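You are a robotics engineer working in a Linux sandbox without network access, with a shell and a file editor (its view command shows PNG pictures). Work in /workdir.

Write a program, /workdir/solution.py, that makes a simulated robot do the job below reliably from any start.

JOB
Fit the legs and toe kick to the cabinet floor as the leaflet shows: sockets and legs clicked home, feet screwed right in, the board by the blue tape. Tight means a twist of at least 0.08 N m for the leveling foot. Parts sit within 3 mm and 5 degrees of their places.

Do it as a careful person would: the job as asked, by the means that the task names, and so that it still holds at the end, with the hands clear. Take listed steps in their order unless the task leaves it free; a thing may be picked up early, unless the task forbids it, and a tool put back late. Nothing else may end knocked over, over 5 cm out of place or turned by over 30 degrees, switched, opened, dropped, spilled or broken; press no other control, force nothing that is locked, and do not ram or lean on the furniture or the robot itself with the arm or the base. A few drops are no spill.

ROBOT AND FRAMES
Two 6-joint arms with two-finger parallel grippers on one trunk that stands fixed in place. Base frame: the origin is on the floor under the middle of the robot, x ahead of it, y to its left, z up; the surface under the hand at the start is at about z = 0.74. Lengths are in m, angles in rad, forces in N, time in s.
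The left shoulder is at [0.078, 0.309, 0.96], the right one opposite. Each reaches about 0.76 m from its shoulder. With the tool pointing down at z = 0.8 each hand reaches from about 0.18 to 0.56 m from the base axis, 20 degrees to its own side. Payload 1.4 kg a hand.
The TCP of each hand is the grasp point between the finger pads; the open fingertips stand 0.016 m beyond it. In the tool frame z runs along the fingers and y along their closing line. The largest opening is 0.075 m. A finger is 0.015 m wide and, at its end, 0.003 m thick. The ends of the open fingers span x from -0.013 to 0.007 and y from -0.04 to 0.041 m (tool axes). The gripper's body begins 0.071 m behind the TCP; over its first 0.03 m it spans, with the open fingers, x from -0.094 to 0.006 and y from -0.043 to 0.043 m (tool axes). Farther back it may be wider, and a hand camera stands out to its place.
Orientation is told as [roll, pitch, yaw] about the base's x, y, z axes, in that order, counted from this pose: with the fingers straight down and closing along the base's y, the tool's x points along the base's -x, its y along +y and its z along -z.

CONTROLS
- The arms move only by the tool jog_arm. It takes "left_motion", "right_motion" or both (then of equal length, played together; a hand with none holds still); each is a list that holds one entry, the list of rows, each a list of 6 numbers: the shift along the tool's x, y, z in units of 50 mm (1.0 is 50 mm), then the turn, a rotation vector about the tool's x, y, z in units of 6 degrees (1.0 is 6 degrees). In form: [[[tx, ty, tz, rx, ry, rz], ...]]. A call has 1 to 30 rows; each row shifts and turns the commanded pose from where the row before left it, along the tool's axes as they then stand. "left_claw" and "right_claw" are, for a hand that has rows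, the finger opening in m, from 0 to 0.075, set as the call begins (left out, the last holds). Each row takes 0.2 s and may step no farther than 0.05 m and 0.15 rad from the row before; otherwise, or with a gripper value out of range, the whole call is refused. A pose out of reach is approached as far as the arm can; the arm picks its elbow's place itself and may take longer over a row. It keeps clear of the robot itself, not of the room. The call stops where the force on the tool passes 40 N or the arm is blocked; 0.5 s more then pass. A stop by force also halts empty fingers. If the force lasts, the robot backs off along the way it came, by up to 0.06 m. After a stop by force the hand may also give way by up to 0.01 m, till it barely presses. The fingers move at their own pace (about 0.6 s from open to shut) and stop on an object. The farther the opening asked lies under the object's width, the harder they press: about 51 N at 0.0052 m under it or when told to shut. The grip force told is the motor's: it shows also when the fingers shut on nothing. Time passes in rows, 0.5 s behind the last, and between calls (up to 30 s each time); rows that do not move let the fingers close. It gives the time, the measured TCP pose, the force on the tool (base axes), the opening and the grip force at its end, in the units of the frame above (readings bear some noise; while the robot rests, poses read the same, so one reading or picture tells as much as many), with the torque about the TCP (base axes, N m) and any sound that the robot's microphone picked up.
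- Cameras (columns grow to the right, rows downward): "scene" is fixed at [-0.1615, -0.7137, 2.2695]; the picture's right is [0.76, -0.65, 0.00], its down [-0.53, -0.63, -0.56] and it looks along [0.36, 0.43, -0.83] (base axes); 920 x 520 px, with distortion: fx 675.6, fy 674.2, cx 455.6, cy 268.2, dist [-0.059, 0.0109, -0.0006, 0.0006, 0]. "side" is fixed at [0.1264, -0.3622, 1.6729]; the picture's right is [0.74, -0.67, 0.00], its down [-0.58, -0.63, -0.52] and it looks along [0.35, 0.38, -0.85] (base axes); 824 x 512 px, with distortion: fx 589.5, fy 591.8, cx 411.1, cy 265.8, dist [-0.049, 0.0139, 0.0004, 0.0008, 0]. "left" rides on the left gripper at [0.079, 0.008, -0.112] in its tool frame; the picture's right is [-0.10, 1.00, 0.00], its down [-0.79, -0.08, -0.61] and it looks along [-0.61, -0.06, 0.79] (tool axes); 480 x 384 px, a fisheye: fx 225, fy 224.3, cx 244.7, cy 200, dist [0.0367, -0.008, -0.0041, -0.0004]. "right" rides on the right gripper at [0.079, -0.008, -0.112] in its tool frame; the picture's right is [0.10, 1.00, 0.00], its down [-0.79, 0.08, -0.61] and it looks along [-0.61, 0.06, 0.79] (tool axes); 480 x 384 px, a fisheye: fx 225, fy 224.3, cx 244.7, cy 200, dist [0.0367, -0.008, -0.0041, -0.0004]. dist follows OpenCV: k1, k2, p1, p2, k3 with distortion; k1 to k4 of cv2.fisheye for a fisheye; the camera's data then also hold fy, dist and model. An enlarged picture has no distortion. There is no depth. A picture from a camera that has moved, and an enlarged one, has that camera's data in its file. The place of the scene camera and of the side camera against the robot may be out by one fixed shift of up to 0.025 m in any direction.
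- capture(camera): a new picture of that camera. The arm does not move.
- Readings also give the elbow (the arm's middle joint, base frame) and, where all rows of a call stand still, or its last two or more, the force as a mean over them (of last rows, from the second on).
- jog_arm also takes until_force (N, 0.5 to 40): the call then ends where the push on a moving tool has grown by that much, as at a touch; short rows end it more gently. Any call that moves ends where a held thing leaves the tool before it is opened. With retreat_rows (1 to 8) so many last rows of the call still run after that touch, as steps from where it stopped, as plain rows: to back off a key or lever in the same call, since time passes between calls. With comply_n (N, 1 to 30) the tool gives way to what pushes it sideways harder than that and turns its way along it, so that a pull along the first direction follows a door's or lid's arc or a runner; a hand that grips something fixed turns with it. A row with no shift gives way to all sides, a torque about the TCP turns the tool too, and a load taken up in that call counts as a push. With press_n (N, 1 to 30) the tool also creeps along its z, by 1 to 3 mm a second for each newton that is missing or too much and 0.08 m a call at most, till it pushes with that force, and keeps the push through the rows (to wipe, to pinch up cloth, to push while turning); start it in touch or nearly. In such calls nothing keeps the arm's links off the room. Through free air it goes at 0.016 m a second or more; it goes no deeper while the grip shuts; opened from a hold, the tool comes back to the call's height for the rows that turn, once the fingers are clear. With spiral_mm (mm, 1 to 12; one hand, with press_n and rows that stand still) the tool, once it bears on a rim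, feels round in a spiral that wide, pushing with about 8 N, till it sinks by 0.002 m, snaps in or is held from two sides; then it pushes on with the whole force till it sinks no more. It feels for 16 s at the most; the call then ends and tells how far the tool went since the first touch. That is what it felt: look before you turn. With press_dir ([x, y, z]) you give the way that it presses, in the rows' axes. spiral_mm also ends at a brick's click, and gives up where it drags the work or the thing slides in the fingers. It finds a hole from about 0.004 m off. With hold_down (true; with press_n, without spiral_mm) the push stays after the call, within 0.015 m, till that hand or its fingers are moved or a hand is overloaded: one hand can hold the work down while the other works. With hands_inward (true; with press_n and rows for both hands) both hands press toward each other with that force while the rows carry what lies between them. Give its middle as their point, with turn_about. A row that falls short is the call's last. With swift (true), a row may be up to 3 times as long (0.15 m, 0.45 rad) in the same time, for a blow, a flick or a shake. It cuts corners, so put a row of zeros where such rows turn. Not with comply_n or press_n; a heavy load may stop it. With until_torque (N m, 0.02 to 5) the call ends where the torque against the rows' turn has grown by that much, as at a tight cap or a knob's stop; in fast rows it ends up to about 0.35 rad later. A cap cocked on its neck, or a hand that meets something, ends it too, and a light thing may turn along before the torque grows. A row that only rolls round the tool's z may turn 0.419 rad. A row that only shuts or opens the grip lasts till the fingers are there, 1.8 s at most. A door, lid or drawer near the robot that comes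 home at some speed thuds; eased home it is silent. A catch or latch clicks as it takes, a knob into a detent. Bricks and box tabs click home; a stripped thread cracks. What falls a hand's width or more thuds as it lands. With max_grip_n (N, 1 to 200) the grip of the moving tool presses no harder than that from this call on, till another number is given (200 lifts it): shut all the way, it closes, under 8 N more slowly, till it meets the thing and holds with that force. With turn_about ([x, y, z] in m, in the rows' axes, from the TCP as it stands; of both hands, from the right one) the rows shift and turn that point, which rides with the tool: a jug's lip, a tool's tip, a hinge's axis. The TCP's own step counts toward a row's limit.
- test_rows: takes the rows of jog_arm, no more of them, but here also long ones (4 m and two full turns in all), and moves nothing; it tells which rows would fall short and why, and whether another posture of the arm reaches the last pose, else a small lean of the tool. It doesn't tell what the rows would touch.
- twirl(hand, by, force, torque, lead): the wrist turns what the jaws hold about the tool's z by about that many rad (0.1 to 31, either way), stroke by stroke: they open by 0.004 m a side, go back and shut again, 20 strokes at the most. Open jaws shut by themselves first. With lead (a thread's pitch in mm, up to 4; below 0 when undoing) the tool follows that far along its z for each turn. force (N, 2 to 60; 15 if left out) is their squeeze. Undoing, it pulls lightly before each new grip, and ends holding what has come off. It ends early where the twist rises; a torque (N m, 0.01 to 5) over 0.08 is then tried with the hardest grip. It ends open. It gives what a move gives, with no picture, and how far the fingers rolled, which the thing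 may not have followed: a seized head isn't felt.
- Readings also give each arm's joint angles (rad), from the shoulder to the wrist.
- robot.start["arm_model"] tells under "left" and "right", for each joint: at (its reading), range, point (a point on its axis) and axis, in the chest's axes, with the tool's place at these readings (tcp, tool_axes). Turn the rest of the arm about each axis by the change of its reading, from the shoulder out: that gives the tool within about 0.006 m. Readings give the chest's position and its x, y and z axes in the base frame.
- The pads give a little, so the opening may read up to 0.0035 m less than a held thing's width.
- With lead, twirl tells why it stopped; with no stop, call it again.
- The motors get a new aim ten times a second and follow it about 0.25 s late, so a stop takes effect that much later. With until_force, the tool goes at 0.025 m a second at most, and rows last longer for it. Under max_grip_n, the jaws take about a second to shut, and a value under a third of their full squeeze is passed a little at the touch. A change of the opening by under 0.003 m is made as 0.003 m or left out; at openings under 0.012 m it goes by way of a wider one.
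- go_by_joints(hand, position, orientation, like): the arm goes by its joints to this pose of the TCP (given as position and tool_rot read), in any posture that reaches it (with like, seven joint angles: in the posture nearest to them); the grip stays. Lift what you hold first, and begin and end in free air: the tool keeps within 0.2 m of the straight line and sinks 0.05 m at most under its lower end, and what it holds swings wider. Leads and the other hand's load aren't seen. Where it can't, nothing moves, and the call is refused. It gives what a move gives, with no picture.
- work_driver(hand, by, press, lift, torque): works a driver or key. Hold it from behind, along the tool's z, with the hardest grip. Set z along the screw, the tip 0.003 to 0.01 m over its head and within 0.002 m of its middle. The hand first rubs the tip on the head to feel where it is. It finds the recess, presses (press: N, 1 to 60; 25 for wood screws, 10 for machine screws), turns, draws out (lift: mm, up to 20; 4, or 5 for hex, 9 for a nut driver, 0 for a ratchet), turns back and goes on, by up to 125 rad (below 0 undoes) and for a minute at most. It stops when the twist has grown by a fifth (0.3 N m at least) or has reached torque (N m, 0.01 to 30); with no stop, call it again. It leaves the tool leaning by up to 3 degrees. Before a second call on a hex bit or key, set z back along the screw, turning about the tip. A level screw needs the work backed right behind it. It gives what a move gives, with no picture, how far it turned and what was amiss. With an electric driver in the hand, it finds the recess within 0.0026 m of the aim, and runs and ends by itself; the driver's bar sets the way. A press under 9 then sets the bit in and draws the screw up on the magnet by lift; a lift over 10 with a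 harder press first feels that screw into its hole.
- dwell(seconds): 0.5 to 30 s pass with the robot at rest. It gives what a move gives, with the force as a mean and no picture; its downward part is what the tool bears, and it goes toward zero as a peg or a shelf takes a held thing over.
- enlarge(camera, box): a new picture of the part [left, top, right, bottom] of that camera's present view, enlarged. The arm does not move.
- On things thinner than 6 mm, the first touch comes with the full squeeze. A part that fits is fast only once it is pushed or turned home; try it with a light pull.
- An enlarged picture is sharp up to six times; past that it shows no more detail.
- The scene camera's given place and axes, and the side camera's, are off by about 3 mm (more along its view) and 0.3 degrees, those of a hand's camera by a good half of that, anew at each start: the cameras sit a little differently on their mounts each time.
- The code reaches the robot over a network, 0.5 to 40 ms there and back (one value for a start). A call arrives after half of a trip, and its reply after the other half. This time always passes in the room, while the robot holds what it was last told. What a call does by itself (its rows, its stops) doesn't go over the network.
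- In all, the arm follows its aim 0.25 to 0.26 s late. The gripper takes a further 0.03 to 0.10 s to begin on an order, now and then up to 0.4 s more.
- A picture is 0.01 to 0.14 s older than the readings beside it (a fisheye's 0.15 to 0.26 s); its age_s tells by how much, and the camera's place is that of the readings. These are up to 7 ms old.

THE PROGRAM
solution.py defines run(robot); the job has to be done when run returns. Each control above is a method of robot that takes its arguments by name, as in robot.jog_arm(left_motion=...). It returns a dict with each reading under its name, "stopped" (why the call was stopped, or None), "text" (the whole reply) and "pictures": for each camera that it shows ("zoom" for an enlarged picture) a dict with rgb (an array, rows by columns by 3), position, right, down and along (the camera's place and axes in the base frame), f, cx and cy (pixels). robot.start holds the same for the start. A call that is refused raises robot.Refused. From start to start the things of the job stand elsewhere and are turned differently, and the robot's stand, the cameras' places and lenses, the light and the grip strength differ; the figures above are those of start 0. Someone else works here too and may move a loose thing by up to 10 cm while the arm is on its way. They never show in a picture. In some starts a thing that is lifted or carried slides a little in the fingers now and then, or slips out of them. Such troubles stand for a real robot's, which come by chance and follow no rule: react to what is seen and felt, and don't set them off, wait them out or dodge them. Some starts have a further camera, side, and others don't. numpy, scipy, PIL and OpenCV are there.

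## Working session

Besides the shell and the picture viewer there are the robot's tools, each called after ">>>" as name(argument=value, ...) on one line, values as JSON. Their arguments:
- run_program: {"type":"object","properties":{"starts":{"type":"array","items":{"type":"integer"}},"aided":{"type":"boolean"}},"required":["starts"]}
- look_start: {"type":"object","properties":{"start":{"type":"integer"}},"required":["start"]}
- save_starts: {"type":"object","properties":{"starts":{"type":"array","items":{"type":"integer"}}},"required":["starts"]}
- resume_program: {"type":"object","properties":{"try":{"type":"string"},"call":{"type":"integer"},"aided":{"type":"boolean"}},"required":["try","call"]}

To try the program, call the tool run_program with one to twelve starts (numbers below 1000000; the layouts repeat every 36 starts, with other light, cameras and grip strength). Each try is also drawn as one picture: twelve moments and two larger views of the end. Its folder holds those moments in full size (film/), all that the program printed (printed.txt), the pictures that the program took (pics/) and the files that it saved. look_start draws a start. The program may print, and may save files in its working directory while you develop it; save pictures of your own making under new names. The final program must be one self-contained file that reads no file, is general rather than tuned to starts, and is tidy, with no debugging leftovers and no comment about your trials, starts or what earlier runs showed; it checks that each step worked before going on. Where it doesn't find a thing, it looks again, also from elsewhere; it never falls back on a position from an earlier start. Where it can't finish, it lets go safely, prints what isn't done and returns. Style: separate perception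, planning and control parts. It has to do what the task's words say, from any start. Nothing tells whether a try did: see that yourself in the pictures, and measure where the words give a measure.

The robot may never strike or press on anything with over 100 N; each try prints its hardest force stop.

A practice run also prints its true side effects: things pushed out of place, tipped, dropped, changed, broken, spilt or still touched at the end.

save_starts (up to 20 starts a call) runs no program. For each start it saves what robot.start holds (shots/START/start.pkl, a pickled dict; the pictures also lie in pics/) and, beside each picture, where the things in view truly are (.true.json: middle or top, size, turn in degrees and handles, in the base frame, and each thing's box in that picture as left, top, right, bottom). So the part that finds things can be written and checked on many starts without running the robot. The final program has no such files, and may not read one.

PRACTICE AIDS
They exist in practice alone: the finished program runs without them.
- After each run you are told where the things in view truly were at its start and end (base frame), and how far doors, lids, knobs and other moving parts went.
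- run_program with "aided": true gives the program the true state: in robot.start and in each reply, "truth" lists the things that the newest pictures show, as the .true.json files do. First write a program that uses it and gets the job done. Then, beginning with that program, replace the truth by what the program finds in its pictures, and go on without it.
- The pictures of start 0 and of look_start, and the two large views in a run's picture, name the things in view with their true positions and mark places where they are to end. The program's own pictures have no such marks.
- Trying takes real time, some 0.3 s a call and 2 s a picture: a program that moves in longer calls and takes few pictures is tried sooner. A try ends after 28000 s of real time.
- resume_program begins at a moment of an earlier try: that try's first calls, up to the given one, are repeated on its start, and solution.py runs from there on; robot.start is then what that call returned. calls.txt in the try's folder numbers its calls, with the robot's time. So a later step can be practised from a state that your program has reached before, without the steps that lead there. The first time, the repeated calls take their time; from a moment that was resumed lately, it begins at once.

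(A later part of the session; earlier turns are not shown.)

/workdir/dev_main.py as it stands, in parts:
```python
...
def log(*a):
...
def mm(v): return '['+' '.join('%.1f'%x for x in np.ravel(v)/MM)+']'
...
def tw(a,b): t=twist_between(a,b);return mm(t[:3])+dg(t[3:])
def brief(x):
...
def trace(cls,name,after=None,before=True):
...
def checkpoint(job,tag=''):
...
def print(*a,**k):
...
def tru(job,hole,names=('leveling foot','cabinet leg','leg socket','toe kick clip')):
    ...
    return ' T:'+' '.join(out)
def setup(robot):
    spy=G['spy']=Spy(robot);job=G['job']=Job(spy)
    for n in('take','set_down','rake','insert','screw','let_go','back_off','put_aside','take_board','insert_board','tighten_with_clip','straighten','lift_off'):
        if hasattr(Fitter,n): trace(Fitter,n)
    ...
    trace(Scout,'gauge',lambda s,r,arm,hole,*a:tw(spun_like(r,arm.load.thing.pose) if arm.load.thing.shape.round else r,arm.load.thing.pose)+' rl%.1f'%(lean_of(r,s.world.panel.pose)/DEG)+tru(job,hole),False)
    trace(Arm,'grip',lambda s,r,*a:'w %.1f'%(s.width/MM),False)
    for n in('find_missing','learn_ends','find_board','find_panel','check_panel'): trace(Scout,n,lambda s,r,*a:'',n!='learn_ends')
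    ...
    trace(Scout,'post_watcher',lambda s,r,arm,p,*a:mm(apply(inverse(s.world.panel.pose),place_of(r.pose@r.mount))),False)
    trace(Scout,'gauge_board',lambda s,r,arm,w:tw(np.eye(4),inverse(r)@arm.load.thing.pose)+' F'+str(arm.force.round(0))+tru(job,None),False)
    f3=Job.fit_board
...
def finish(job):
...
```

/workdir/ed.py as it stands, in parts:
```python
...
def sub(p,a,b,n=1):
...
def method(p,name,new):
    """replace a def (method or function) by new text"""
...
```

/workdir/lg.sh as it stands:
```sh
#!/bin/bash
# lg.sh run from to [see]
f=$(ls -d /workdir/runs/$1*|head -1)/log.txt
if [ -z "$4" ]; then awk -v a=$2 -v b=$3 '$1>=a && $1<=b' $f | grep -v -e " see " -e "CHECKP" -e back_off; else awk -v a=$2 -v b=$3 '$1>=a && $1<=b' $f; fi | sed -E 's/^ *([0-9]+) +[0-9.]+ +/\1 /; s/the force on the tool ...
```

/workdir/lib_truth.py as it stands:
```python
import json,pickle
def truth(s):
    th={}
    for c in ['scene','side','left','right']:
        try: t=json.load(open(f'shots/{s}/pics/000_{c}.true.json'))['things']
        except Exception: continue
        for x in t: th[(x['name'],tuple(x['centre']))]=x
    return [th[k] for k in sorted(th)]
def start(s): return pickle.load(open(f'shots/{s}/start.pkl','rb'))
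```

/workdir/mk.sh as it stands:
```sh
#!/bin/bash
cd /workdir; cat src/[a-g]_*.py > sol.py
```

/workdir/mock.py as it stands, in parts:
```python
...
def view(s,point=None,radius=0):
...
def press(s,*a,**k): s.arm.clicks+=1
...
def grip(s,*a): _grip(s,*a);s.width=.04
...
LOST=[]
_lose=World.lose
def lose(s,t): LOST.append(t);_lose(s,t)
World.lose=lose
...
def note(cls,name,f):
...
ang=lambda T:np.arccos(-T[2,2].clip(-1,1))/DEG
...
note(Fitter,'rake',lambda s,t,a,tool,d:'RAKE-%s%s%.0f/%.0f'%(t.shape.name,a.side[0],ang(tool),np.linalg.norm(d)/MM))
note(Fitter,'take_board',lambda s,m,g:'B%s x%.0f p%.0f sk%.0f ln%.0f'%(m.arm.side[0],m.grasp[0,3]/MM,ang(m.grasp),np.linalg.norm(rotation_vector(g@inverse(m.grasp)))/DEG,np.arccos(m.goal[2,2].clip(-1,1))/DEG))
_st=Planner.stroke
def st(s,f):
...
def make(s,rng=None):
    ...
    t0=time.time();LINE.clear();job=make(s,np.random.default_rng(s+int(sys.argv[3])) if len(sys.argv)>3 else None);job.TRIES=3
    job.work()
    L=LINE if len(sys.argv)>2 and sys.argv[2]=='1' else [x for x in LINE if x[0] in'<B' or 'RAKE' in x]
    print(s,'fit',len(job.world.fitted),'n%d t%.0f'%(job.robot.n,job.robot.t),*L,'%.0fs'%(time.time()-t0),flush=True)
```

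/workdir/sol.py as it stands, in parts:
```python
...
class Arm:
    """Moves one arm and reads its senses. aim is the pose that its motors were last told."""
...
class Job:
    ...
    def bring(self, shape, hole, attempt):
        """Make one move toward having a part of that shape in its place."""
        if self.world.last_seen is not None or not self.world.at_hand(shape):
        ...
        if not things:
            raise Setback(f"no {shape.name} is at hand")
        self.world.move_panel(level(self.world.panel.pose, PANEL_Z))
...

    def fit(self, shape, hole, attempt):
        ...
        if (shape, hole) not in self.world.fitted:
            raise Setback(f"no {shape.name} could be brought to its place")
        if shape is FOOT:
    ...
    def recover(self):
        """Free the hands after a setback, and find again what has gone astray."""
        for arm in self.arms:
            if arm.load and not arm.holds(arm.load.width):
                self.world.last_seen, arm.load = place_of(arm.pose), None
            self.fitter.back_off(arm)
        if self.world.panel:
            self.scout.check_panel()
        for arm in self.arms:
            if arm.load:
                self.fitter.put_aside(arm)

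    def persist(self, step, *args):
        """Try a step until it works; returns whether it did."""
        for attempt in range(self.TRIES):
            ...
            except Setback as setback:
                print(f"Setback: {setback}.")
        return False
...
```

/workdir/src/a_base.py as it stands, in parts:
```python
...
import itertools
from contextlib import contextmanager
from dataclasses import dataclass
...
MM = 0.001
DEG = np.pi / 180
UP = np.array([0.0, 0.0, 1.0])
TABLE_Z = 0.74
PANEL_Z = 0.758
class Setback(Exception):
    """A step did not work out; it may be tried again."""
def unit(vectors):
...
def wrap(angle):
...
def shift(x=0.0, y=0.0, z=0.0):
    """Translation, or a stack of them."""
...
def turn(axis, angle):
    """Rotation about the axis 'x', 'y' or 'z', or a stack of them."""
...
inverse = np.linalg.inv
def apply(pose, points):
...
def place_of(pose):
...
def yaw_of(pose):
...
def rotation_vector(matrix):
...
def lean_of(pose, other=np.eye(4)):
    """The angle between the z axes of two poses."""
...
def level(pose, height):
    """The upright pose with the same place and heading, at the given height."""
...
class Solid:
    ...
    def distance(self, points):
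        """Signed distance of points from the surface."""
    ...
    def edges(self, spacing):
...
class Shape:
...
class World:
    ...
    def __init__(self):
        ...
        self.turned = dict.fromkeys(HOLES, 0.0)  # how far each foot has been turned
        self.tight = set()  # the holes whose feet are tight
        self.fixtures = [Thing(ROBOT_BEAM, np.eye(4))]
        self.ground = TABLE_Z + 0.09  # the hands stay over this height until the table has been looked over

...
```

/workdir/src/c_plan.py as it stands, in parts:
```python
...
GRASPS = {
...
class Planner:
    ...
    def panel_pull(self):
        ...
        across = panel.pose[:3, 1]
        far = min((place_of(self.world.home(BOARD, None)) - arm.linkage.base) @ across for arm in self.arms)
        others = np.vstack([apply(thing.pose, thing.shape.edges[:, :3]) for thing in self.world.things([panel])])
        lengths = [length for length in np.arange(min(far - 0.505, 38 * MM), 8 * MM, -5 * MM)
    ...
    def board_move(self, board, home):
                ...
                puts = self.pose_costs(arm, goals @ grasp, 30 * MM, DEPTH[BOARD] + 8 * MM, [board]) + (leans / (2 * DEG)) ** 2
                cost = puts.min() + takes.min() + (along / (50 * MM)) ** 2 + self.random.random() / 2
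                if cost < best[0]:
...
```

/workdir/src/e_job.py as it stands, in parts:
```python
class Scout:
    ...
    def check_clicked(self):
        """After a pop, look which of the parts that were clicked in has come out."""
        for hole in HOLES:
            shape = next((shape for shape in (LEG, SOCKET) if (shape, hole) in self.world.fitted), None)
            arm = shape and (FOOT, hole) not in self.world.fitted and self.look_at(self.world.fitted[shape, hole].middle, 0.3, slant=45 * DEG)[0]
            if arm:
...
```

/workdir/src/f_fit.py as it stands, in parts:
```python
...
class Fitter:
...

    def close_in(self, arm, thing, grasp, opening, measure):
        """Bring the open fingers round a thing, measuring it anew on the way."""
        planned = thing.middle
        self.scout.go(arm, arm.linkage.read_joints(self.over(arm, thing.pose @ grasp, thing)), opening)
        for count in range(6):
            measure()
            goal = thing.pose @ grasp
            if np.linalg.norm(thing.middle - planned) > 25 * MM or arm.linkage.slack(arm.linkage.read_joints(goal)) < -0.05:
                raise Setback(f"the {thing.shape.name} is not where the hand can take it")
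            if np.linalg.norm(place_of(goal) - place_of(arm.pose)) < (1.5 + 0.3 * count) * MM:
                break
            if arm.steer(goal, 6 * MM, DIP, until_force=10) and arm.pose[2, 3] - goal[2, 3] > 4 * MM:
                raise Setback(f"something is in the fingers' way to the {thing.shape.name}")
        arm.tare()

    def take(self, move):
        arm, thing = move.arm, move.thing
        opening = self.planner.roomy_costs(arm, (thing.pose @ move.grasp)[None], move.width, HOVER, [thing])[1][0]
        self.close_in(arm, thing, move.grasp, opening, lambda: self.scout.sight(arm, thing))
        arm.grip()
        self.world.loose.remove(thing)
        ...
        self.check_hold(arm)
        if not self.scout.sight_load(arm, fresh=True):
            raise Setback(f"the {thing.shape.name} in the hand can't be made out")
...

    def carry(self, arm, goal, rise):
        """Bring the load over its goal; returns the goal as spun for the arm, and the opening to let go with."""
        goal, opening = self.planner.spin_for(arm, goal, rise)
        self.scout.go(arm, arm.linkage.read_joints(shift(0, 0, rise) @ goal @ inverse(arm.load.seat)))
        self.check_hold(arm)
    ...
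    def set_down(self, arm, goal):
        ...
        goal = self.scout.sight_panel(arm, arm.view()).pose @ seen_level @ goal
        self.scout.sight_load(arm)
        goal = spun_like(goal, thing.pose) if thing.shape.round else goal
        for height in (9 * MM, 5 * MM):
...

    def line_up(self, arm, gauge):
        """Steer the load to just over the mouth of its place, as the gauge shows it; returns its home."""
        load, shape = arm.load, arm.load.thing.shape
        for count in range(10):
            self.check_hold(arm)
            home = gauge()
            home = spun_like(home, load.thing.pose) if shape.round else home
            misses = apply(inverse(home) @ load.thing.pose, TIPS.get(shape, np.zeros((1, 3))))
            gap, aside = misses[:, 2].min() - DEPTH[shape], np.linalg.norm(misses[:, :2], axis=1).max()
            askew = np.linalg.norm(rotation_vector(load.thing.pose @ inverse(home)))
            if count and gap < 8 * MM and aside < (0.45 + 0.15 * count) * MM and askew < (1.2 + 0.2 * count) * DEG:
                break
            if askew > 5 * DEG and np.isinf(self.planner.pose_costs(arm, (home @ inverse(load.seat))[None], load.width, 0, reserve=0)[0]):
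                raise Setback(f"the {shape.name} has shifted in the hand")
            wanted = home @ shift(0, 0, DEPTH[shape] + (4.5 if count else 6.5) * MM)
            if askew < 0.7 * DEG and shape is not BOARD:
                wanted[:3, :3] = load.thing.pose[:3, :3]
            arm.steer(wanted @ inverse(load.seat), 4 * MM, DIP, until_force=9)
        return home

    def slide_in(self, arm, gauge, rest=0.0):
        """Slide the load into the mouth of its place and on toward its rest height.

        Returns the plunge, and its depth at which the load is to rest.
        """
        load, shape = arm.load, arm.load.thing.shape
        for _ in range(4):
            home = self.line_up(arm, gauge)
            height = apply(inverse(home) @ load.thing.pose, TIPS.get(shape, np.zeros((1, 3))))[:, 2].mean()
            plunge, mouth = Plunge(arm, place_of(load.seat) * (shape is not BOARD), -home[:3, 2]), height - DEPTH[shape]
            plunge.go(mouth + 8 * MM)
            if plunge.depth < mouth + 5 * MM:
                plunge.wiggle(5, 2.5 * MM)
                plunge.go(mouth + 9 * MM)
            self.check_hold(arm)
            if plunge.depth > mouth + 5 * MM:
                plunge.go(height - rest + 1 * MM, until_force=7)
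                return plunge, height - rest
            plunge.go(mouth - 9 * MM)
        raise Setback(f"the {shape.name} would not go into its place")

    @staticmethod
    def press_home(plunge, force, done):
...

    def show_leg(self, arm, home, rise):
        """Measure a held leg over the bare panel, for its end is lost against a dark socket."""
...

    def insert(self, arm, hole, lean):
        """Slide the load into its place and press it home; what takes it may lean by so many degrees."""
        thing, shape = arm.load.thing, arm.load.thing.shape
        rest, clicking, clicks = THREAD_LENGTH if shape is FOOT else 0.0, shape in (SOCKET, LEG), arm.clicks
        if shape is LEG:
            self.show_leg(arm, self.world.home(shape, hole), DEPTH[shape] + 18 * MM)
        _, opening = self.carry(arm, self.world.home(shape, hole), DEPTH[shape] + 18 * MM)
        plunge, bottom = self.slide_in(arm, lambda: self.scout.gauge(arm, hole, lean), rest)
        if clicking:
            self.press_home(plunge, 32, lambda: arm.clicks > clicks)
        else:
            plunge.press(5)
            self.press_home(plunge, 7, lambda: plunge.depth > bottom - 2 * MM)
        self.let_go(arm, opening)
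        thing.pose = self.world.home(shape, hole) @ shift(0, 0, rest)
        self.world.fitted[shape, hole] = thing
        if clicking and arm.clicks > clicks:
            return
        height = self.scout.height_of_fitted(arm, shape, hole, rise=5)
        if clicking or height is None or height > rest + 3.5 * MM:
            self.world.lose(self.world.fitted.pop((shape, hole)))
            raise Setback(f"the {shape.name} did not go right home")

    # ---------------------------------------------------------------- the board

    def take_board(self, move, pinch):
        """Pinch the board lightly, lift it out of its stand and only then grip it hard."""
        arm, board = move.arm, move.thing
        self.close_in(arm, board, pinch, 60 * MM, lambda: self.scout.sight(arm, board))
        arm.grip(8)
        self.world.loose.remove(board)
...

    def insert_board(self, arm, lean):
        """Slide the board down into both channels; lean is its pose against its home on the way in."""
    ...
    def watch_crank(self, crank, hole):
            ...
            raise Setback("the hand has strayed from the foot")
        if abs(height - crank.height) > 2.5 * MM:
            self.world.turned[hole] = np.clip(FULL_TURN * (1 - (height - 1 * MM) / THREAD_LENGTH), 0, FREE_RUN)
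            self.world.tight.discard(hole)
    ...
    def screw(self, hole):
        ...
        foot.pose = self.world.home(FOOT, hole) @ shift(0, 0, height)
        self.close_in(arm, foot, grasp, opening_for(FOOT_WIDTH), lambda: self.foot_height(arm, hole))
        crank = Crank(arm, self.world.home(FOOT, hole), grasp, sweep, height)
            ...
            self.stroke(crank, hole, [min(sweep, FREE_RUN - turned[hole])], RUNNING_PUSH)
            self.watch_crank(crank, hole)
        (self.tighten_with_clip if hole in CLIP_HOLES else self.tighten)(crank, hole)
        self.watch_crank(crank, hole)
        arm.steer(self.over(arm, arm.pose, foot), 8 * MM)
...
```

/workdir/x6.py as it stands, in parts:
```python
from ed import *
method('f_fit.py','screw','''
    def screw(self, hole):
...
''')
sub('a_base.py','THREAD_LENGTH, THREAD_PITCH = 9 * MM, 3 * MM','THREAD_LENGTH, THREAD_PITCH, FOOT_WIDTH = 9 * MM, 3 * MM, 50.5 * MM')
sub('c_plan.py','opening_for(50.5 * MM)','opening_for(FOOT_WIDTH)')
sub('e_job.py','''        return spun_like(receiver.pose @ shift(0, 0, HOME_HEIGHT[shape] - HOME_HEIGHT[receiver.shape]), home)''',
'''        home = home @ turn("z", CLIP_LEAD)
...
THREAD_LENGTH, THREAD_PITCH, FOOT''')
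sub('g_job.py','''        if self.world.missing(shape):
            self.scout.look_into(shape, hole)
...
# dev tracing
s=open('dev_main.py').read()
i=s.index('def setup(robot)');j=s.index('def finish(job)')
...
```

```bash
cd /workdir && cat > e2.py <<'E'
from ed import *
method('f_fit.py','close_in','''
    def close_in(self, arm, thing, grasp, opening, measure):
        """Bring the open fingers round a thing, measuring it anew on the way. They stay over whatever their tips touch."""
        planned, raised = thing.middle, 0.0
        self.scout.go(arm, arm.linkage.read_joints(self.over(arm, thing.pose @ grasp, thing)), opening)
        for count in range(7):
            measure(count > 0)
            goal = shift(0, 0, raised) @ thing.pose @ grasp
            if np.linalg.norm(thing.middle - planned) > 25 * MM or arm.linkage.slack(arm.linkage.read_joints(goal)) < -0.05:
                raise Setback(f"the {thing.shape.name} is not where the hand can take it")
            if np.linalg.norm(place_of(goal) - place_of(arm.pose)) < (1.5 + 0.3 * count) * MM:
                break
            stopped = arm.steer(goal, 6 * MM, DIP, until_force=10)
            short = arm.pose[2, 3] - goal[2, 3]
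            if stopped or short > 2.5 * MM and arm.read_pose[2, 3] - arm.aim[2, 3] > 4.5 * MM:
                raised += max(short, 0) + 1 * MM
                if raised > 7.5 * MM:
                    raise Setback(f"something is in the fingers' way to the {thing.shape.name}")
        arm.tare()
''')
sub('f_fit.py','''opening, lambda: self.scout.sight(arm, thing))
        arm.grip()''','''opening, lambda again: self.scout.sight(arm, thing, again))
        arm.grip()''')
sub('f_fit.py','self.scout.sight_load(arm, fresh=True):','self.scout.sight_load(arm, 0.0):')
sub('f_fit.py','''    def carry(self, arm, goal, rise):''','''    def carry(self, arm, goal, rise, pressed=False):''')
sub('f_fit.py','''goal, opening = self.planner.spin_for(arm, goal, rise)
        self.scout.go''','''goal, opening = self.planner.spin_for(arm, goal, rise, pressed)
        self.scout.go''')
sub('f_fit.py','''        self.scout.sight_load(arm)
        goal = spun_like''','''        self.scout.sight_load(arm, 0.2)
        goal = spun_like''')
method('f_fit.py','rake','''
    def drag(self, thing, arm, tool, draw, push, measure):
        """Hook a thing with the shut fingertips and draw it along under a push."""
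        hook = inverse(thing.pose) @ tool
        self.scout.go(arm, arm.linkage.read_joints(self.planner.above(arm, tool, 25 * MM)), 0.0)
        for height in (14 * MM, 9 * MM):
            measure()
            arm.steer(self.planner.above(arm, thing.pose @ hook, height), step=6 * MM, until_force=8)
        arm.tare()
        arm.steer(thing.pose @ hook, step=1.5 * MM, until_force=3)
        shares = np.linspace(0, 1, 12)[:, None]
        arm.bear(shift(*(shares * draw).T) @ arm.pose, np.minimum(4 * shares, 1) * push, FINGERTIP, [arm.lag] * len(shares), until_force=22)
        arm.relax()
        arm.steer(self.planner.above(arm, shift(*-6 * MM * unit(draw)) @ arm.pose, 40 * MM), step=6 * MM)

    def rake(self, thing, arm, tool, draw):
        """Draw a part nearer that is too far to grasp."""
        self.drag(thing, arm, shift(0, 0, -4 * MM) @ tool, draw, 1.5 * unit(draw) - 2 * UP, lambda: self.scout.sight(arm, thing))
        thing.pose = shift(*draw) @ thing.pose
        self.world.lose(thing)

    def pull_panel(self, arm, tool, draw):
        """Draw the panel a little nearer by its far edge."""
        panel = self.world.panel
        self.drag(panel, arm, tool, draw + 7 * MM * unit(draw), 6 * unit(draw) - 2.5 * UP, lambda: self.scout.sight_panel(arm, arm.view()))
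        self.world.move_panel(shift(*draw) @ panel.pose)
        self.scout.check_panel()
''')
method('f_fit.py','line_up','''
    def line_up(self, arm, gauge):
        """Steer the load to just over the mouth of its place, as the gauge shows it; returns its home."""
        load, shape = arm.load, arm.load.thing.shape
        for count in range(10):
            self.check_hold(arm)
            home = gauge()
            home = spun_like(home, load.thing.pose) if shape.round else home
            misses = apply(inverse(home) @ load.thing.pose, TIPS.get(shape, np.zeros((1, 3))))
            misses[:, :2] -= TIPS.get(shape, np.zeros((1, 3)))[:, :2]
            gap, aside = misses[:, 2].min() - DEPTH[shape], np.linalg.norm(misses[:, :2], axis=1).max()
            askew = np.linalg.norm(rotation_vector(load.thing.pose @ inverse(home)))
            near = (0.45 + 0.15 * count + 0.8 * (shape is BOARD)) * MM
            if count and gap < 8 * MM and aside < near and askew < (1.2 + 0.2 * count) * DEG:
                break
            if askew > 5 * DEG and np.isinf(self.planner.pose_costs(arm, (home @ inverse(load.seat))[None], load.width, 0, reserve=0)[0]):
                raise Setback(f"the {shape.name} has shifted in the hand")
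            wanted = home @ shift(0, 0, DEPTH[shape] + (4.5 if count else 6.5) * MM)
            if askew < 0.7 * DEG and shape is not BOARD:
                wanted[:3, :3] = load.thing.pose[:3, :3]
            arm.steer(wanted @ inverse(load.seat), 4 * MM, DIP, until_force=9)
        return home
''')
method('f_fit.py','slide_in','''
    def slide_in(self, arm, gauge, rest=0.0):
        """Slide the load into the mouth of its place and on toward its rest height.

        Returns the plunge and its depth at which the load is to rest, or None twice if the load does not enter.
        """
        load, shape = arm.load, arm.load.thing.shape
        for _ in range(2):
            home = self.line_up(arm, gauge)
            height = apply(inverse(home) @ load.thing.pose, TIPS.get(shape, np.zeros((1, 3))))[:, 2].mean()
            plunge, mouth = Plunge(arm, place_of(load.seat) * (shape is not BOARD), -home[:3, 2]), height - DEPTH[shape]
            plunge.go(mouth + 8 * MM)
            if plunge.depth < mouth + 5 * MM:
                plunge.wiggle(5, 2.5 * MM)
                plunge.go(mouth + 9 * MM)
            self.check_hold(arm)
            if plunge.depth > mouth + 5 * MM:
                plunge.go(height - rest + 1 * MM, until_force=7)
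                return plunge, height - rest
            plunge.go(mouth - 9 * MM)
        return None, None
''')
method('f_fit.py','show_leg','''
    def present(self, arm, hole):
        """Bring the load over its place and see how it now sits in the hand; returns the opening to let go with.

        A leg is measured on the way, over the bare panel, for its end is lost against a dark socket.
        """
        shape = arm.load.thing.shape
        home, rise = self.world.home(shape, hole), DEPTH[shape] + 18 * MM
        if shape is LEG:
            inward = 70 * MM * unit((place_of(self.world.panel.pose) - place_of(home)) * [1, 1, 0])
            goal = self.planner.spin_for(arm, home, rise, True)[0]
            joints = arm.linkage.read_joints(shift(*inward + rise * UP) @ goal @ inverse(arm.load.seat))
            if arm.linkage.slack(joints) > SLACK / 2:
                self.scout.go(arm, joints)
                self.check_hold(arm)
                self.scout.sight_load(arm, 0.12)
        opening = self.carry(arm, home, rise, shape in CLICKING)[1]
        if shape is not LEG:
            self.scout.sight_load(arm, 0.15)
        return opening
''')
method('f_fit.py','insert','''
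    def insert(self, arm, hole, lean):
        """Slide the load into its place and press it home; what takes it may lean by so many degrees."""
        thing, shape = arm.load.thing, arm.load.thing.shape
        rest, clicks = THREAD_LENGTH if shape is FOOT else 0.0, arm.clicks
        for _ in range(2):
            opening = self.present(arm, hole)
            plunge, bottom = self.slide_in(arm, lambda: self.scout.gauge(arm, hole, lean), rest)
            if plunge:
                break
        else:
            raise Setback(f"the {shape.name} would not go into its place")
        if shape in CLICKING:
            self.press_home(plunge, 32, lambda: arm.clicks > clicks)
        else:
            plunge.press(5)
            self.press_home(plunge, 7, lambda: plunge.depth > bottom - 2 * MM)
        self.let_go(arm, opening)
        thing.pose = self.world.home(shape, hole) @ shift(0, 0, rest)
        self.world.fitted[shape, hole], home = thing, arm.clicks > clicks
        try:
            if not home:
                height = self.scout.height_of_fitted(arm, shape, hole, rise=5)
                home = shape not in CLICKING and height is not None and height < rest + 3.5 * MM
        finally:
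            if not home:
                self.world.unfit(shape, hole)
        if not home:
            raise Setback(f"the {shape.name} did not go right home")
''')
method('f_fit.py','take_board','''
    def take_board(self, move, pinch, force):
        """Pinch the board with that force, keep it upright while it rises out of its stand, and only then grip it hard."""
        arm, board = move.arm, move.thing
        self.close_in(arm, board, pinch, BOARD_OPENING, lambda again: self.scout.sight(arm, board, again))
        start = arm.pose
        arm.grip(force)
        self.world.lose(board)
        arm.load = Load(board, inverse(move.grasp), move.width)
        for rise in np.arange(0, 37, 6) * MM:
            arm.steer(self.planner.above(arm, start, rise), step=3 * MM, rest=1)
        arm.grip()
        self.check_hold(arm)
        self.scout.sight_load(arm, 0.0)
''')
method('f_fit.py','insert_board','''
    def insert_board(self, arm):
        """Slide the board down into both channels and centre it; it arrives with its foot swung away from the legs."""
        board, lean = arm.load.thing, self.planner.board_lean(arm)
        self.carry(arm, self.world.home(BOARD, None) @ lean @ shift(0, 9 * MM, 0) @ turn("x", 7 * DEG), DEPTH[BOARD] + 25 * MM)
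        watcher = self.scout.post_watcher(arm, self.scout.on_panel(0, 0.11, 0.04), 0.5, 55 * DEG)
        plunge, bottom = self.slide_in(arm, lambda: self.scout.gauge_held_board(arm, watcher) @ lean)
        if not plunge:
            raise Setback("the board would not go into the clips")
        plunge.press(8)
        self.press_home(plunge, 14, lambda: plunge.depth > bottom - 1.5 * MM)
        for _ in range(4):
            arm.relax()
            home = self.scout.gauge_held_board(arm, watcher)
            along = apply(inverse(home), board.middle)[0]
            if abs(along) < 1.2 * MM:
                break
            arm.steer(shift(*-along * home[:3, 0]) @ arm.pose, step=1 * MM, until_force=6)
        self.let_go(arm, 30 * MM)
        self.world.fitted[BOARD, None] = board
        seen = self.scout.gauge_board(board, [arm, watcher], 2.0)
        misses = apply(inverse(self.world.home(BOARD, None)) @ board.pose, TIPS[BOARD]) - TIPS[BOARD]
        if seen and np.abs(misses).max() > 2.6 * MM:
            self.world.unfit(BOARD, None)
            raise Setback("the board is not quite in its place")
''')
sub('f_fit.py','lambda: self.foot_height(arm, hole))','lambda again: self.foot_height(arm, hole))')
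sub('f_fit.py','''        if abs(height - crank.height) > 2.5 * MM:
''','''        if abs(height - crank.height) > 3.2 * MM:
''')
E
python e2.py; cat > src/g_job.py <<'E'


# ======================================================================================
# The job
# ======================================================================================


class Job:
    """Takes the leaflet's steps in their order, and goes on after a setback."""

    TRIES = 8

    def __init__(self, robot):
        self.world = World()
        self.arms = [Arm(robot, side) for side in ("left", "right")]
        self.planner = Planner(self.world, self.arms)
        self.scout = Scout(self.world, self.arms, self.planner)
        self.fitter = Fitter(self.world, self.planner, self.scout)

    # ---------------------------------------------------------------- the steps

    def prepare(self, attempt):
        self.scout.learn_arms()
        self.scout.survey()

    def make_room(self, attempt):
        """Draw the panel nearer where its far side is at the end of the arms' reach."""
        pull = None if attempt else self.planner.panel_pull()
        if pull:
            self.fitter.pull_panel(*pull)

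    def bring(self, shape, hole, attempt):
        """Make one move toward having a part of that shape in its place."""
        if self.world.last_seen is not None or not self.world.at_hand(shape):
            self.scout.look_into(shape, hole)
            self.scout.find_missing()
        for thing in self.world.at_hand(shape):
            self.scout.learn_ends(thing)
        things = [thing for thing in self.world.at_hand(shape) if thing.ends_known]
        if not things:
            raise Setback(f"no {shape.name} is at hand")
        self.world.move_panel(level(self.world.panel.pose, PANEL_Z))
        home = self.world.home(shape, hole)
        in_place = [thing for thing in things if np.linalg.norm((thing.middle - place_of(home))[:2]) < 30 * MM]
        on_panel = [thing for thing in things if self.world.support(thing.middle) == PANEL_Z]
        moves = (self.planner.next_move(choice, home, attempt) for choice in (in_place, on_panel, things) if choice)
        move = next(filter(None, moves), None)
        if move is None:
            self.fitter.rake(*self.planner.rake(things))
        else:
            self.fitter.take(move)
            if move.final:
                self.fitter.insert(move.arm, hole, 1.2 if attempt or shape is FOOT else 0.5)
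            else:
                self.fitter.set_down(move.arm, move.goal)

    def fit(self, shape, hole, attempt):
        for _ in range(8):
            if (shape, hole) not in self.world.fitted:
                self.bring(shape, hole, attempt)
        if (shape, hole) not in self.world.fitted:
            raise Setback(f"no {shape.name} could be brought to its place")
        if shape is FOOT:
            self.fitter.screw(hole)

    def fit_board(self, attempt):
        board = (self.world.at_hand(BOARD) or [self.scout.find_board()])[0]
        self.world.move_panel(level(self.world.panel.pose, PANEL_Z))
        move, pinch = self.planner.board_move(board, self.world.home(BOARD, None))
        self.fitter.take_board(move, pinch, 18 + 12 * attempt)
        self.fitter.insert_board(move.arm)

    # ---------------------------------------------------------------- their order

    def undone(self):
        """The parts that are not yet home, in the leaflet's order; within one kind, the far places come first."""
        def reach(hole):
            return min(np.linalg.norm(place_of(self.world.home(BOARD, hole)) - arm.linkage.base) for arm in self.arms)

        return [(shape, hole) for shape, holes in PLACES.items()
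                for hole in (sorted(holes, key=reach, reverse=True) if self.world.panel else holes)
                if (shape, hole) not in self.world.fitted or shape is FOOT and hole not in self.world.screwed]

    def recover(self):
        """Free the hands after a setback, and find again what has gone astray."""
        for arm in self.arms:
            if arm.load and not arm.holds(arm.load.width):
                self.world.last_seen, arm.load = place_of(arm.pose), None
            self.fitter.back_off(arm)
        if self.world.panel:
            self.scout.check_panel()
        for arm in self.arms:
            if arm.load:
                self.fitter.put_aside(arm)

    def persist(self, step, *args):
        """Try a step until it works; returns whether it did."""
        for attempt in range(self.TRIES):
            try:
                if attempt:
                    self.recover()
                step(*args, attempt)
                return True
            except (Setback, ValueError) as setback:
                print(f"Setback: {setback}.")
        return False

    def work(self):
        for _ in range(2 * len(self.undone())):
            if any(arm.pops for arm in self.arms):
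                self.persist(lambda attempt: self.scout.check_clicked())
            if not self.undone():
                return
            shape, hole = self.undone()[0]
            if not (self.persist(self.fit_board) if shape is BOARD else self.persist(self.fit, shape, hole)):
                return

    def withdraw(self, attempt):
        """Bring the hands clear of the work, after setting down what they hold."""
        for arm in self.arms:
            if arm.load and attempt > self.TRIES // 2:
                self.fitter.lower_and_let_go(arm)
        for arm in self.arms:
            if arm.load:
                raise Setback(f"the {arm.side} hand still holds a {arm.load.thing.shape.name}")
            self.fitter.back_off(arm)
            self.scout.park(arm)

    def report(self):
        for shape, hole in self.undone():
            print(f"Not done: the {shape.name}" + (f" at the {hole} hole." if hole else "."))
        if not self.undone():
            print("Done: the sockets, clips, legs, feet and the board are fitted.")


def run(robot):
    job = Job(robot)
    if job.persist(job.prepare) and job.persist(job.make_room):
        job.work()
    job.persist(job.withdraw)
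    job.report()
E
cat > e2.py <<'E'
from ed import *
sub('a_base.py','''        self.tight = set()  # the holes whose feet are tight
''','''        self.tight = set()  # the holes whose feet are tight
        self.screwed = set()  # those at which, besides, any clip stands right
''')
sub('f_fit.py','''        self.watch_crank(crank, hole)
        arm.steer(self.over''','''        self.watch_crank(crank, hole)
        self.world.screwed.add(hole)
        arm.steer(self.over''')
sub('e_job.py','''come out."""
''','''come out."""
        for arm in self.arms:
            arm.pops = 0
''')
sub('f_fit.py','''    def drag(self''','''    def lower_and_let_go(self, arm):
        """As a last resort, lower the load straight down until it rests on something, and leave it there."""
        arm.tare()
        bottom = apply(arm.pose @ arm.load.seat, arm.load.thing.shape.corners)[:, 2].min()
        arm.steer(shift(0, 0, TABLE_Z - bottom) @ arm.pose, step=2 * MM, until_force=4)
        self.let_go(arm, opening_for(arm.load.width))

    def drag(self''')
sub('g_job.py','''        for arm in self.arms:
            if arm.load and attempt > self.TRIES // 2:
                self.fitter.lower_and_let_go(arm)
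        for arm in self.arms:
            if arm.load:
                raise Setback(f"the {arm.side} hand still holds a {arm.load.thing.shape.name}")
            self.fitter.back_off(arm)
            self.scout.park(arm)
''','''        for arm in self.arms:
            if arm.load:
                raise Setback(f"the {arm.side} hand still holds a {arm.load.thing.shape.name}")
            self.fitter.back_off(arm)
            self.scout.park(arm)
''')
sub('g_job.py','''    job.persist(job.withdraw)
''','''    if not job.persist(job.withdraw):
        job.give_up()
''')
sub('g_job.py','''    def report(self''','''    def give_up(self):
        for arm in self.arms:
            with suppress(Setback):
                if arm.load:
                    self.fitter.lower_and_let_go(arm)
                self.fitter.back_off(arm)

    def report(self''')
sub('a_base.py','import contextmanager','import contextmanager, suppress')
sub('dev_main.py',"trace(Scout,'gauge_board',lambda","trace(Scout,'gauge_board',lambda s,r,b,*a:tw(np.eye(4),inverse(s.world.home(BOARD,None))@b.pose)+tru(job,None) if b in s.world.fitted.values() else '',False)\n    trace(Scout,'gauge_held_board',lambda")
sub('dev_main.py',"'take','set_down','rake',","'take','set_down','rake','pull_panel',")
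sub('dev_main.py',"def setup(robot):",'''def true_seat(arm):
    T=G['spy'].truth
    if not T or not arm.load: return ''
    T=T['things'] if isinstance(T,dict) else T
    th=arm.load.thing;c=[t for t in T if t['name'].split()[-1]==th.shape.name]
    if not c: return ''
    t=min(c,key=lambda t:np.linalg.norm(t['centre']-th.middle))
    return ' T%s t%s/%.0f'%(mm(t['centre']-th.middle),t['tilt'],lean_of(th.pose)/DEG)
def setup(robot):''')
sub('dev_main.py',"    trace(Arm,'grip'",'''    f4=Scout.sight_load
    def sight_load(s,arm,margin,*a):
        old=arm.load.seat.copy();r=f4(s,arm,margin,*a);mid=shift(*arm.load.thing.shape.middle)
        if not r or np.abs(old-arm.load.seat).max()>1e-6: log('   seat',margin,r,tw(old@mid,arm.load.seat@mid),true_seat(arm))
        return r
    Scout.sight_load=sight_load
    trace(Scout,'check_panel',lambda s,r:mm(place_of(s.world.panel.pose))+'%.1f'%(yaw_of(s.world.panel.pose)/DEG),False)
    trace(Arm,'grip\'''')
E
python e2.py; cat > dev_1.py <<'E'
@guarded
def run(robot):
    job=setup(robot)
    try:
        if job.persist(job.prepare):
            for t in job.world.loose: log(brief(t),t.ends_known)
            log('panel',mm(place_of(job.world.panel.pose)),'%.1f'%(yaw_of(job.world.panel.pose)/DEG))
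            G['verbose']=1;checkpoint(job,'room')
            if job.persist(job.make_room): job.work()
        if not job.persist(job.withdraw): job.give_up()
        job.report()
    finally: finish(job)
E
python - <<'E'
s=open('/workdir/mock.py').read()
s=s.replace("    job.work()\n","    job.persist(job.make_room);job.work();job.persist(job.withdraw)\n")
s=s.replace("lambda s,m,g:'B%s","lambda s,m,g,f:'B%s")
s=s.replace("_st=Planner.stroke","note(Fitter,'pull_panel',lambda s,a,tool,d:'Pull%s%.0f/%.0f'%(a.side[0],ang(tool),np.linalg.norm(d)/MM))\nScout.check_panel=lambda s:None\n_st=Planner.stroke")
s=s.replace("x[0] in'<B'","x[0] in'<BP'").replace("def lose(s,t): LOST.append(t);","def lose(s,t): t.shape is BOARD or LOST.append(t);")
open('/workdir/mock.py','w').write(s)
E
./mk.sh; (timeout 560 python mock.py "[23,0,5,27,10,15]" 1 > m0.txt 2>&1 & timeout 560 python mock.py "[25,28,18,21,7,3]" 1 > m1.txt 2>&1; wait); cat m0.txt m1.txt
```

```text
Traceback (most recent call last):
  File "/workdir/mock.py", line 82, in <module>
    print(s,'fit',len(job.world.fitted),'n%d t%.0f'%(job.robot.n,job.robot.t),*L,'%.0fs'%(time.time()-t0),flush=True)
                                                     ^^^^^^^^^
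AttributeError: 'Job' object has no attribute 'robot'
Traceback (most recent call last):
  File "/workdir/mock.py", line 82, in <module>
    print(s,'fit',len(job.world.fitted),'n%d t%.0f'%(job.robot.n,job.robot.t),*L,'%.0fs'%(time.time()-t0),flush=True)
                                                     ^^^^^^^^^
AttributeError: 'Job' object has no attribute 'robot'
```

```bash
cd /workdir && sed -i 's/job.robot\./job.arms[0].robot./g' mock.py; (timeout 560 python mock.py "[23,0,5,27,10,15]" 1 > m0.txt 2>&1 & timeout 560 python mock.py "[25,28,18,21,7,3]" 1 > m1.txt 2>&1; wait); cat m0.txt m1.txt
```

```text
23 fit 15 n605 t1320 Sl28 Sl10 Sl10 Sl28 Cr28 Cr36^ Cl10 Ll64 Ll60 Ll55 RAKE-legl54/70 RAKE-legl40/70 RAKE-legl40/70 RAKE-legl40/70 RAKE-legl40/70 Ll30_ Ll55 Fr28 (r35/105) Fl50 (l15/120) Fr10 (l5/120) Fr36^ Fl0 (l0/120) Bl x-2 p20 sk33 ln5 94s
0 fit 15 n547 t1180 Sl28 Sl10 Sl10 Sl28 Cr20 Cr0^ Cl10 Ll36 Ll59 Ll60 RAKE-legl40/70 RAKE-legl40/70 Ll50 Fr28 (r30/120) Fl20 (l10/120) Fr0 (r0/120) Fr55 (l0/120) Bl x-32 p20 sk24 ln3 50s
5 fit 15 n560 t1210 Pulll15/16 Sl28 Sl0 Sl10 Sl28 Cr20 Cr50^ Cl0 Ll60 Ll60 Ll0_ Ll55 Ll0_ Ll55 Fr28 (r30/120) Fl36 (l5/120) Fr0 (r0/120) Fr55 (l0/120) Bl x-32 p20 sk24 ln1 65s
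27 fit 15 n561 t1229 Pulll30/38 Sl44 Sl0 Sl20 Sl28 Cr10 Cr0^ Cl10 Ll50^ Lr20 Ll70 Ll55 Ll0_ Lr55 Fr20 (r15/120) Fl44 (l10/120) Fr20 (r0/120) Fr36 (l0/120) Bl x-67 p40 sk33 ln2 45s
10 fit 15 n533 t1165 Sl20 Sl44 Sl0 Sl20 Cr50 Cr0 Ll20 Ll50 Ll60 Ll0_ Ll55 Fr55 (l25/120) Fr20 (r20/120) Fr36 (l0/120) Fr0 (r0/120) Br x97 p50 sk24 ln1 39s
15 fit 15 n552 t1203 Pulll20/38 Sl20 Sl10 Sl10 Sl28 Cr28 Cl36 Ll20 Ll70 Ll50 RAKE-legl40/70 Ll64 Fl28 (l30/105) Fl20 (l10/120) Fr20 (l0/120) Fr28^ Fl0 (l0/120) Bl x-2 p20 sk24 ln2 44s
25 fit 15 n541 t1154 Sl0 Sl0 Sl0 Sl0 Cr10 Cr0^ Cl0 Ll10 Ll55 Ll60 Ll30_ Ll50 Fl10 (l5/120) Fl20 (l0/120) Fr0 (l0/120) Fl44 (l0/120) Bl x-1 p0 sk0 ln0 51s
28 fit 15 n592 t1277 Pulll20/31 Sl28 Sl0 Sl10 Sl28 Cr50 RAKE-clipr48/70 Cr44^ Cl0 Ll28 Ll0_ Ll55 RAKE-legl40/70 Ll64 RAKE-legl40/70 Ll40_ Ll55 Fr28 (r30/105) Fl20 (l5/120) Fr0 (r0/120) Fr50 (l0/120) Bl x-32 p20 sk24 ln1 87s
18 fit 15 n573 t1247 Pulll25/38 Sl28 Sl10 Sl10 Sl28 Cr20 Cr0^ Cl0 Ll55 Ll55 Ll15_ Ll55 RAKE-legl40/70 Ll40 Fr28 (r30/120) Fr0^ Fl10 (l10/120) Fr36 (r0/120) Fr44 (l0/120) Bl x-32 p20 sk24 ln1 59s
21 fit 15 n579 t1260 Sl36 Sl10 Sl10 Sl28 Cr0 RAKE-clipr54/50 RAKE-clipr40/70 RAKE-clipr40/70 Cr10^ Cl10 Ll36 Ll60 Ll0_ Ll55 Ll30_ Ll55 Fr20 (r25/120) Fl28 (l20/120) Fr0 (r0/120) Fr44 (l0/120) Br x97 p50 sk27 ln1 66s
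7 fit 15 n556 t1189 Sl0 Sl0 Sl0 Sl0 Cl20 RAKE-clipl48/50 RAKE-clipl40/30 Cl36^ Cl0 Ll70 Ll60 Ll59 Ll0_ Ll50 Fl20 (l10/120) Fl20 (l0/120) Fl44 (l0/120) Fl50 (l0/120) Bl x-31 p10 sk3 ln0 51s
3 fit 15 n556 t1199 Sl28 Sl0 Sl0 Sl0 Cr0 Cr0^ Cl0 Ll55 Ll55 Ll0_ Ll55 Ll30_ Lr55 Fr10 (r5/120) Fl36 (l0/120) Fr0 (r0/120) Fr28 (l0/120) Bl x-2 p20 sk9 ln0 54s
```

```bash
cd /workdir && cat > z5.py <<'E'
from mock import *
for s in (0,15,18,23,28):
    job=make(s);W=job.world;P=job.planner
    for t in W.at_hand(LEG):
        c=[P.grasp_costs(a,t,squared(t),HOVER,True).min() for a in job.arms]
        print(s,(t.middle*1e3).round(),'%.0f'%(lean_of(t.pose)/DEG),'%.0f'%(np.linalg.norm((t.middle-job.arms[0].linkage.base)[:2])*1e3),np.round(c,1))
for s in (23,0,10,21,5):
    job=make(s);W=job.world;P=job.planner;panel=W.panel;across=panel.pose[:3,1]
    far=min((place_of(W.home(BOARD,None))-a.linkage.base)@across for a in job.arms)
    print(s,'far %.0f'%(far*1e3),[(t.shape.name,round(1e3*PANEL.distance(apply(inverse(shift(*-.03*across)@panel.pose)@t.pose,t.shape.edges[:,:3])).min())) for t in W.things([panel]) if PANEL.distance(apply(inverse(shift(*-.03*across)@panel.pose)@t.pose,t.shape.edges[:,:3])).min()<.03],(place_of(inverse(panel.pose)@W.at_hand(BOARD)[0].pose)*1e3).round(),P.panel_pull() is not None)
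E
python z5.py; git -C /workdir status 2>/dev/null | head -1
```

```text
0 [333. 480. 756.] 90 327 [0.7 inf]
0 [468. 498. 756.] 90 454 [0.8 inf]
0 [533. 456. 779.] 0 498 [0.1 inf]
0 [673. 517. 756.] 90 650 [inf inf]
15 [369. 509. 756.] 90 373 [0.8 inf]
15 [497. 501. 779.] 0 481 [0.1 inf]
15 [566. 515. 756.] 90 550 [inf inf]
15 [648. 503. 756.] 90 622 [inf inf]
18 [383. 526. 756.] 90 394 [0.9 inf]
18 [474. 497. 756.] 90 458 [0.9 inf]
18 [546. 498. 756.] 90 525 [1.4 inf]
18 [653. 479. 756.] 90 619 [inf inf]
23 [333. 523. 756.] 90 353 [0.8 inf]
23 [460. 527. 756.] 90 460 [0.7 inf]
23 [570. 505. 756.] 90 550 [2.2 inf]
23 [758. 496. 756.] 90 725 [inf inf]
28 [435. 524. 756.] 90 437 [0.8 inf]
28 [521. 493. 779.] 0 500 [0.1 inf]
28 [654. 468. 756.] 90 617 [inf inf]
28 [726. 464. 756.] 90 686 [inf inf]
23 far 494 [('rack', 24)] [ -9. 222. -18.] False
0 far 503 [] [-30. 204. -18.] False
10 far 512 [('foot', 29)] [-23. 188. -18.] False
21 far 503 [] [-10. 194. -18.] False
5 far 521 [] [ -1. 203. -18.] True
```

```bash
cd /workdir && cat > z5.py <<'E'
from mock import *
for s in (0,15,18,23,28):
    job=make(s);W=job.world;P=job.planner;a=job.arms[0]
    legs=W.at_hand(LEG);W.loose=[]
    for t in legs[2:]:
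        G=GRASPS[LEG];tools=squared(t)@G.poses
        q=a.linkage.read_joints(np.stack([tools,shift(0,0,.03)@tools]));room=a.linkage.slack(q).min(0)
        ok=(room>SLACK)&(tools[...,2,2]<-.3)
        gaps=P.clearance(a,q[0][ok],.042,[t],limit=.012,alone=True) if ok.any() else np.array([-1])
        bearing=np.arctan2(*(t.middle-a.linkage.base)[1::-1]);ax=np.arctan2(t.pose[1,2],t.pose[0,2])
        print(s,'%.0f'%(np.linalg.norm((t.middle-a.linkage.base)[:2])*1e3),'rel %.0f'%(wrap(2*(ax-bearing))/2/DEG),ok.sum(),np.sort(gaps)[::-1][:4].round(4),np.round(P.grasp_costs(a,t,squared(t),HOVER,True).min(),1))
E
python z5.py; diff <(cat src_bak4/c_plan.py) src/c_plan.py | head -30
```

```text
0 498 rel -18 642 [0.012 0.012 0.012 0.012] 0.1
0 650 rel -73 173 [-0.003 -0.003 -0.003 -0.003] inf
15 550 rel 81 315 [0.001 0.001 0.001 0.001] inf
15 622 rel -29 108 [0.005 0.005 0.005 0.005] 2.7
18 525 rel -19 158 [0.005 0.005 0.005 0.005] 1.4
18 619 rel -77 205 [-0.003 -0.003 -0.003 -0.003] inf
23 550 rel -72 345 [0.006 0.006 0.006 0.006] 1.9
23 725 rel -48 49 [-0.005 -0.008 -0.009 -0.009] inf
28 617 rel 58 209 [0.001 0.001 0.001 0.001] inf
28 686 rel -48 58 [-0.001 -0.005 -0.005 -0.005] inf
45c45
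<     LEG: Grasps(LEG, [(66, 32, 7, 0), (54, 32, 7, 0.1), (36, 32, 7, 0.3)], PITCHES + SIDEWAYS),
---
>     LEG: Grasps(LEG, [(66, 32, 7, 0), (54, 32, 7, 0.1), (36, 32, 7, 0.3), (15, 32, 7, 0.6)], PITCHES + SIDEWAYS),
50a51
> BOARD_OPENING = 60 * MM
142a144
>             distances[..., :2] -= 22 * MM  # the shoulder is stouter than the links
170a173,179
>     @staticmethod
>     def press_costs(arm, tools, home):
>         """Cost of pressing a part home with the tool at each pose: the soft wrist needs travel in hand for that."""
>         joints = arm.linkage.read_joints(tools)
>         aims = joints + Linkage.MOTOR_GIVE * arm.linkage.torques(joints, -28 * UP, place_of(inverse(tools) @ home))
>         return 60 * np.maximum(np.maximum(aims - Linkage.HIGH, Linkage.LOW - aims)[..., 3:].max(-1) + 0.02, 0)
> 
184a194,195
>         if shape is BOARD:
>             return [level(self.world.panel.pose, PANEL_Z)]
200c211,212
<         grasps, sample_part = GRASPS[things[0].shape], things[0]
---
>         sample_part, shape = things[0], things[0].shape
>         grasps = GRASPS[shape]
208c220,223
<         puts = [table(sample_part, home, DEPTH[sample_part.shape] + 20 * MM, True).min(-1) + grasps.blind * DEPTH[sample_part.shape] / (15 * MM)]
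---
>         fits = table(sample_part, home, DEPTH[shape] + 20 * MM, True)
>         if shape in CLICKING:
>             fits += [self.press_costs(arm, home @ grasps.poses, home) for arm in self.arms]
```

```bash
cd /workdir && grep -H -e " rake " runs/02[6-9]*/log.txt | cut -c1-110; ./lg.sh 029_start0 0 2000 | grep -e "take left leg" -e "rake" -e PRINT | cut -c1-120
```

```text
runs/027_start0/log.txt: 397  556.0 rake leg@[682.2 518.4 756.5]/92 left
runs/027_start0/log.txt: 412  590.4 rake leg@[666.1 516.3 758.8]/90 left
runs/027_start0/log.txt: 437  647.5 rake leg@[605.0 487.3 755.0]/92 left
runs/029_start0/log.txt: 538  693.0 rake leg@[682.4 519.2 757.2]/92 left
runs/029_start23/log.txt: 443  621.0 rake leg@[769.3 482.0 760.8]/90 left
runs/029_start23/log.txt: 467  673.0 rake leg@[755.4 481.3 760.6]/90 left
317 take left leg@[538.4 458.8 781.2]/0 c2.0 lean36 al36 final
403 PRINT Setback: the leg would not go into its place.
422 take left leg@[524.9 108.5 799.1]/0 c3.1 lean36 al36 final
458 take left leg@[472.6 501.1 756.4]/91 c5.3 lean32 al59 final
498 take left leg@[336.9 484.4 756.2]/91 c6.5 lean31 al60 final
538 rake leg@[682.4 519.2 757.2]/92 left
550 take left leg@[642.4 498.6 757.3]/91 c6.9 lean41 al50 final
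874 PRINT Setback: the hand has strayed from the foot.
1275 PRINT Setback: the board sits awry in the hand.
1287 PRINT Setback: the board slipped out of the hand.
1302 PRINT Setback: the board slipped out of the hand.
1320 PRINT Setback: the board slipped out of the hand.
```

```bash
cd /workdir && cat > e2.py <<'E'
from ed import *
sub('c_plan.py','(15, 32, 7, 0.6)]','(15, 32, 7, 0.6), (60, 32, 12, 2), (28, 32, 12, 2)]')
sub('c_plan.py','''        far = min((place_of(self.world.home(BOARD, None)) - arm.linkage.base) @ across for arm in self.arms)
''','''        far = min((place_of(self.world.home(BOARD, None)) - arm.linkage.base for arm in self.arms), key=np.linalg.norm) @ across
''')
sub('c_plan.py','(along / (50 * MM)) ** 2','(along / (35 * MM)) ** 2')
E
python e2.py; ./mk.sh; (timeout 570 python mock.py "[23,0,5,27,10,15]" 1 > m0.txt 2>&1 & timeout 570 python mock.py "[25,28,18,21,7,3]" 1 > m1.txt 2>&1; wait); cat m0.txt m1.txt | sed -E 's/ (S|F)[lr][0-9]+\^?//g; s/ \([lr][0-9/]+\)//g'
```

```text
23 fit 15 n570 t1242 Pulll15/31 Cr20 Cr36^ Cl0 Ll64 Ll60 Ll55 RAKE-legl54/70 Ll50 Bl x-1 p10 sk30 ln1 52s
0 fit 15 n545 t1174 Pulll15/19 Cr20 Cr0^ Cl0 Ll28 Ll59 Ll60 RAKE-legl48/70 Ll55 Bl x-2 p20 sk24 ln1 38s
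5 fit 15 n560 t1211 Pulll15/16 Cr20 Cr50^ Cl0 Ll50 Ll60 Ll0_ Ll55 Ll0_ Ll55 Bl x-2 p20 sk27 ln1 66s
27 fit 15 n561 t1229 Pulll30/38 Cr10 Cr0^ Cl10 Ll50^ Lr20 Ll70 Ll55 Ll0_ Lr55 Bl x-67 p40 sk33 ln2 44s
10 fit 15 n539 t1175 Pulll30/38 Cr44 Cr10 Ll10 Ll44 Ll60 Ll0_ Ll55 Br x37 p40 sk30 ln0 36s
15 fit 15 n547 t1191 Pulll20/38 Cr28 Cl36 Ll20 Ll70 Ll50 Ll60 Bl x-2 p20 sk24 ln2 30s
25 fit 15 n541 t1155 Cr10 Cr0^ Cl0 Ll10 Ll55 Ll60 Ll30_ Ll50 Bl x-1 p0 sk0 ln0 47s
28 fit 15 n575 t1246 Pulll20/31 Cr50 RAKE-clipr48/70 Cr44^ Cl0 Ll28 Ll59 Ll0_ Ll55 Ll52_ Ll55 Bl x-2 p20 sk27 ln1 56s
18 fit 15 n573 t1247 Pulll25/38 Cr20 Cr0^ Cl0 Ll55 Ll55 Ll15_ Ll55 RAKE-legl40/70 Ll55 Bl x-32 p20 sk24 ln1 54s
21 fit 15 n591 t1280 Pulll25/38 Cr0 RAKE-clipr54/50 RAKE-clipr40/70 RAKE-clipr40/70 Cr10^ Cl0 Ll36 Ll60 Ll0_ Lr55 Ll30_ Lr55 Bl x-2 p20 sk27 ln1 67s
7 fit 15 n556 t1188 Cl20 RAKE-clipl48/50 RAKE-clipl40/30 Cl36^ Cl0 Ll70 Ll60 Ll59 Ll0_ Ll50 Bl x-1 p10 sk6 ln0 46s
3 fit 15 n556 t1199 Cr0 Cr0^ Cl0 Ll55 Ll55 Ll0_ Ll55 Ll30_ Lr55 Bl x-2 p20 sk9 ln0 50s
```

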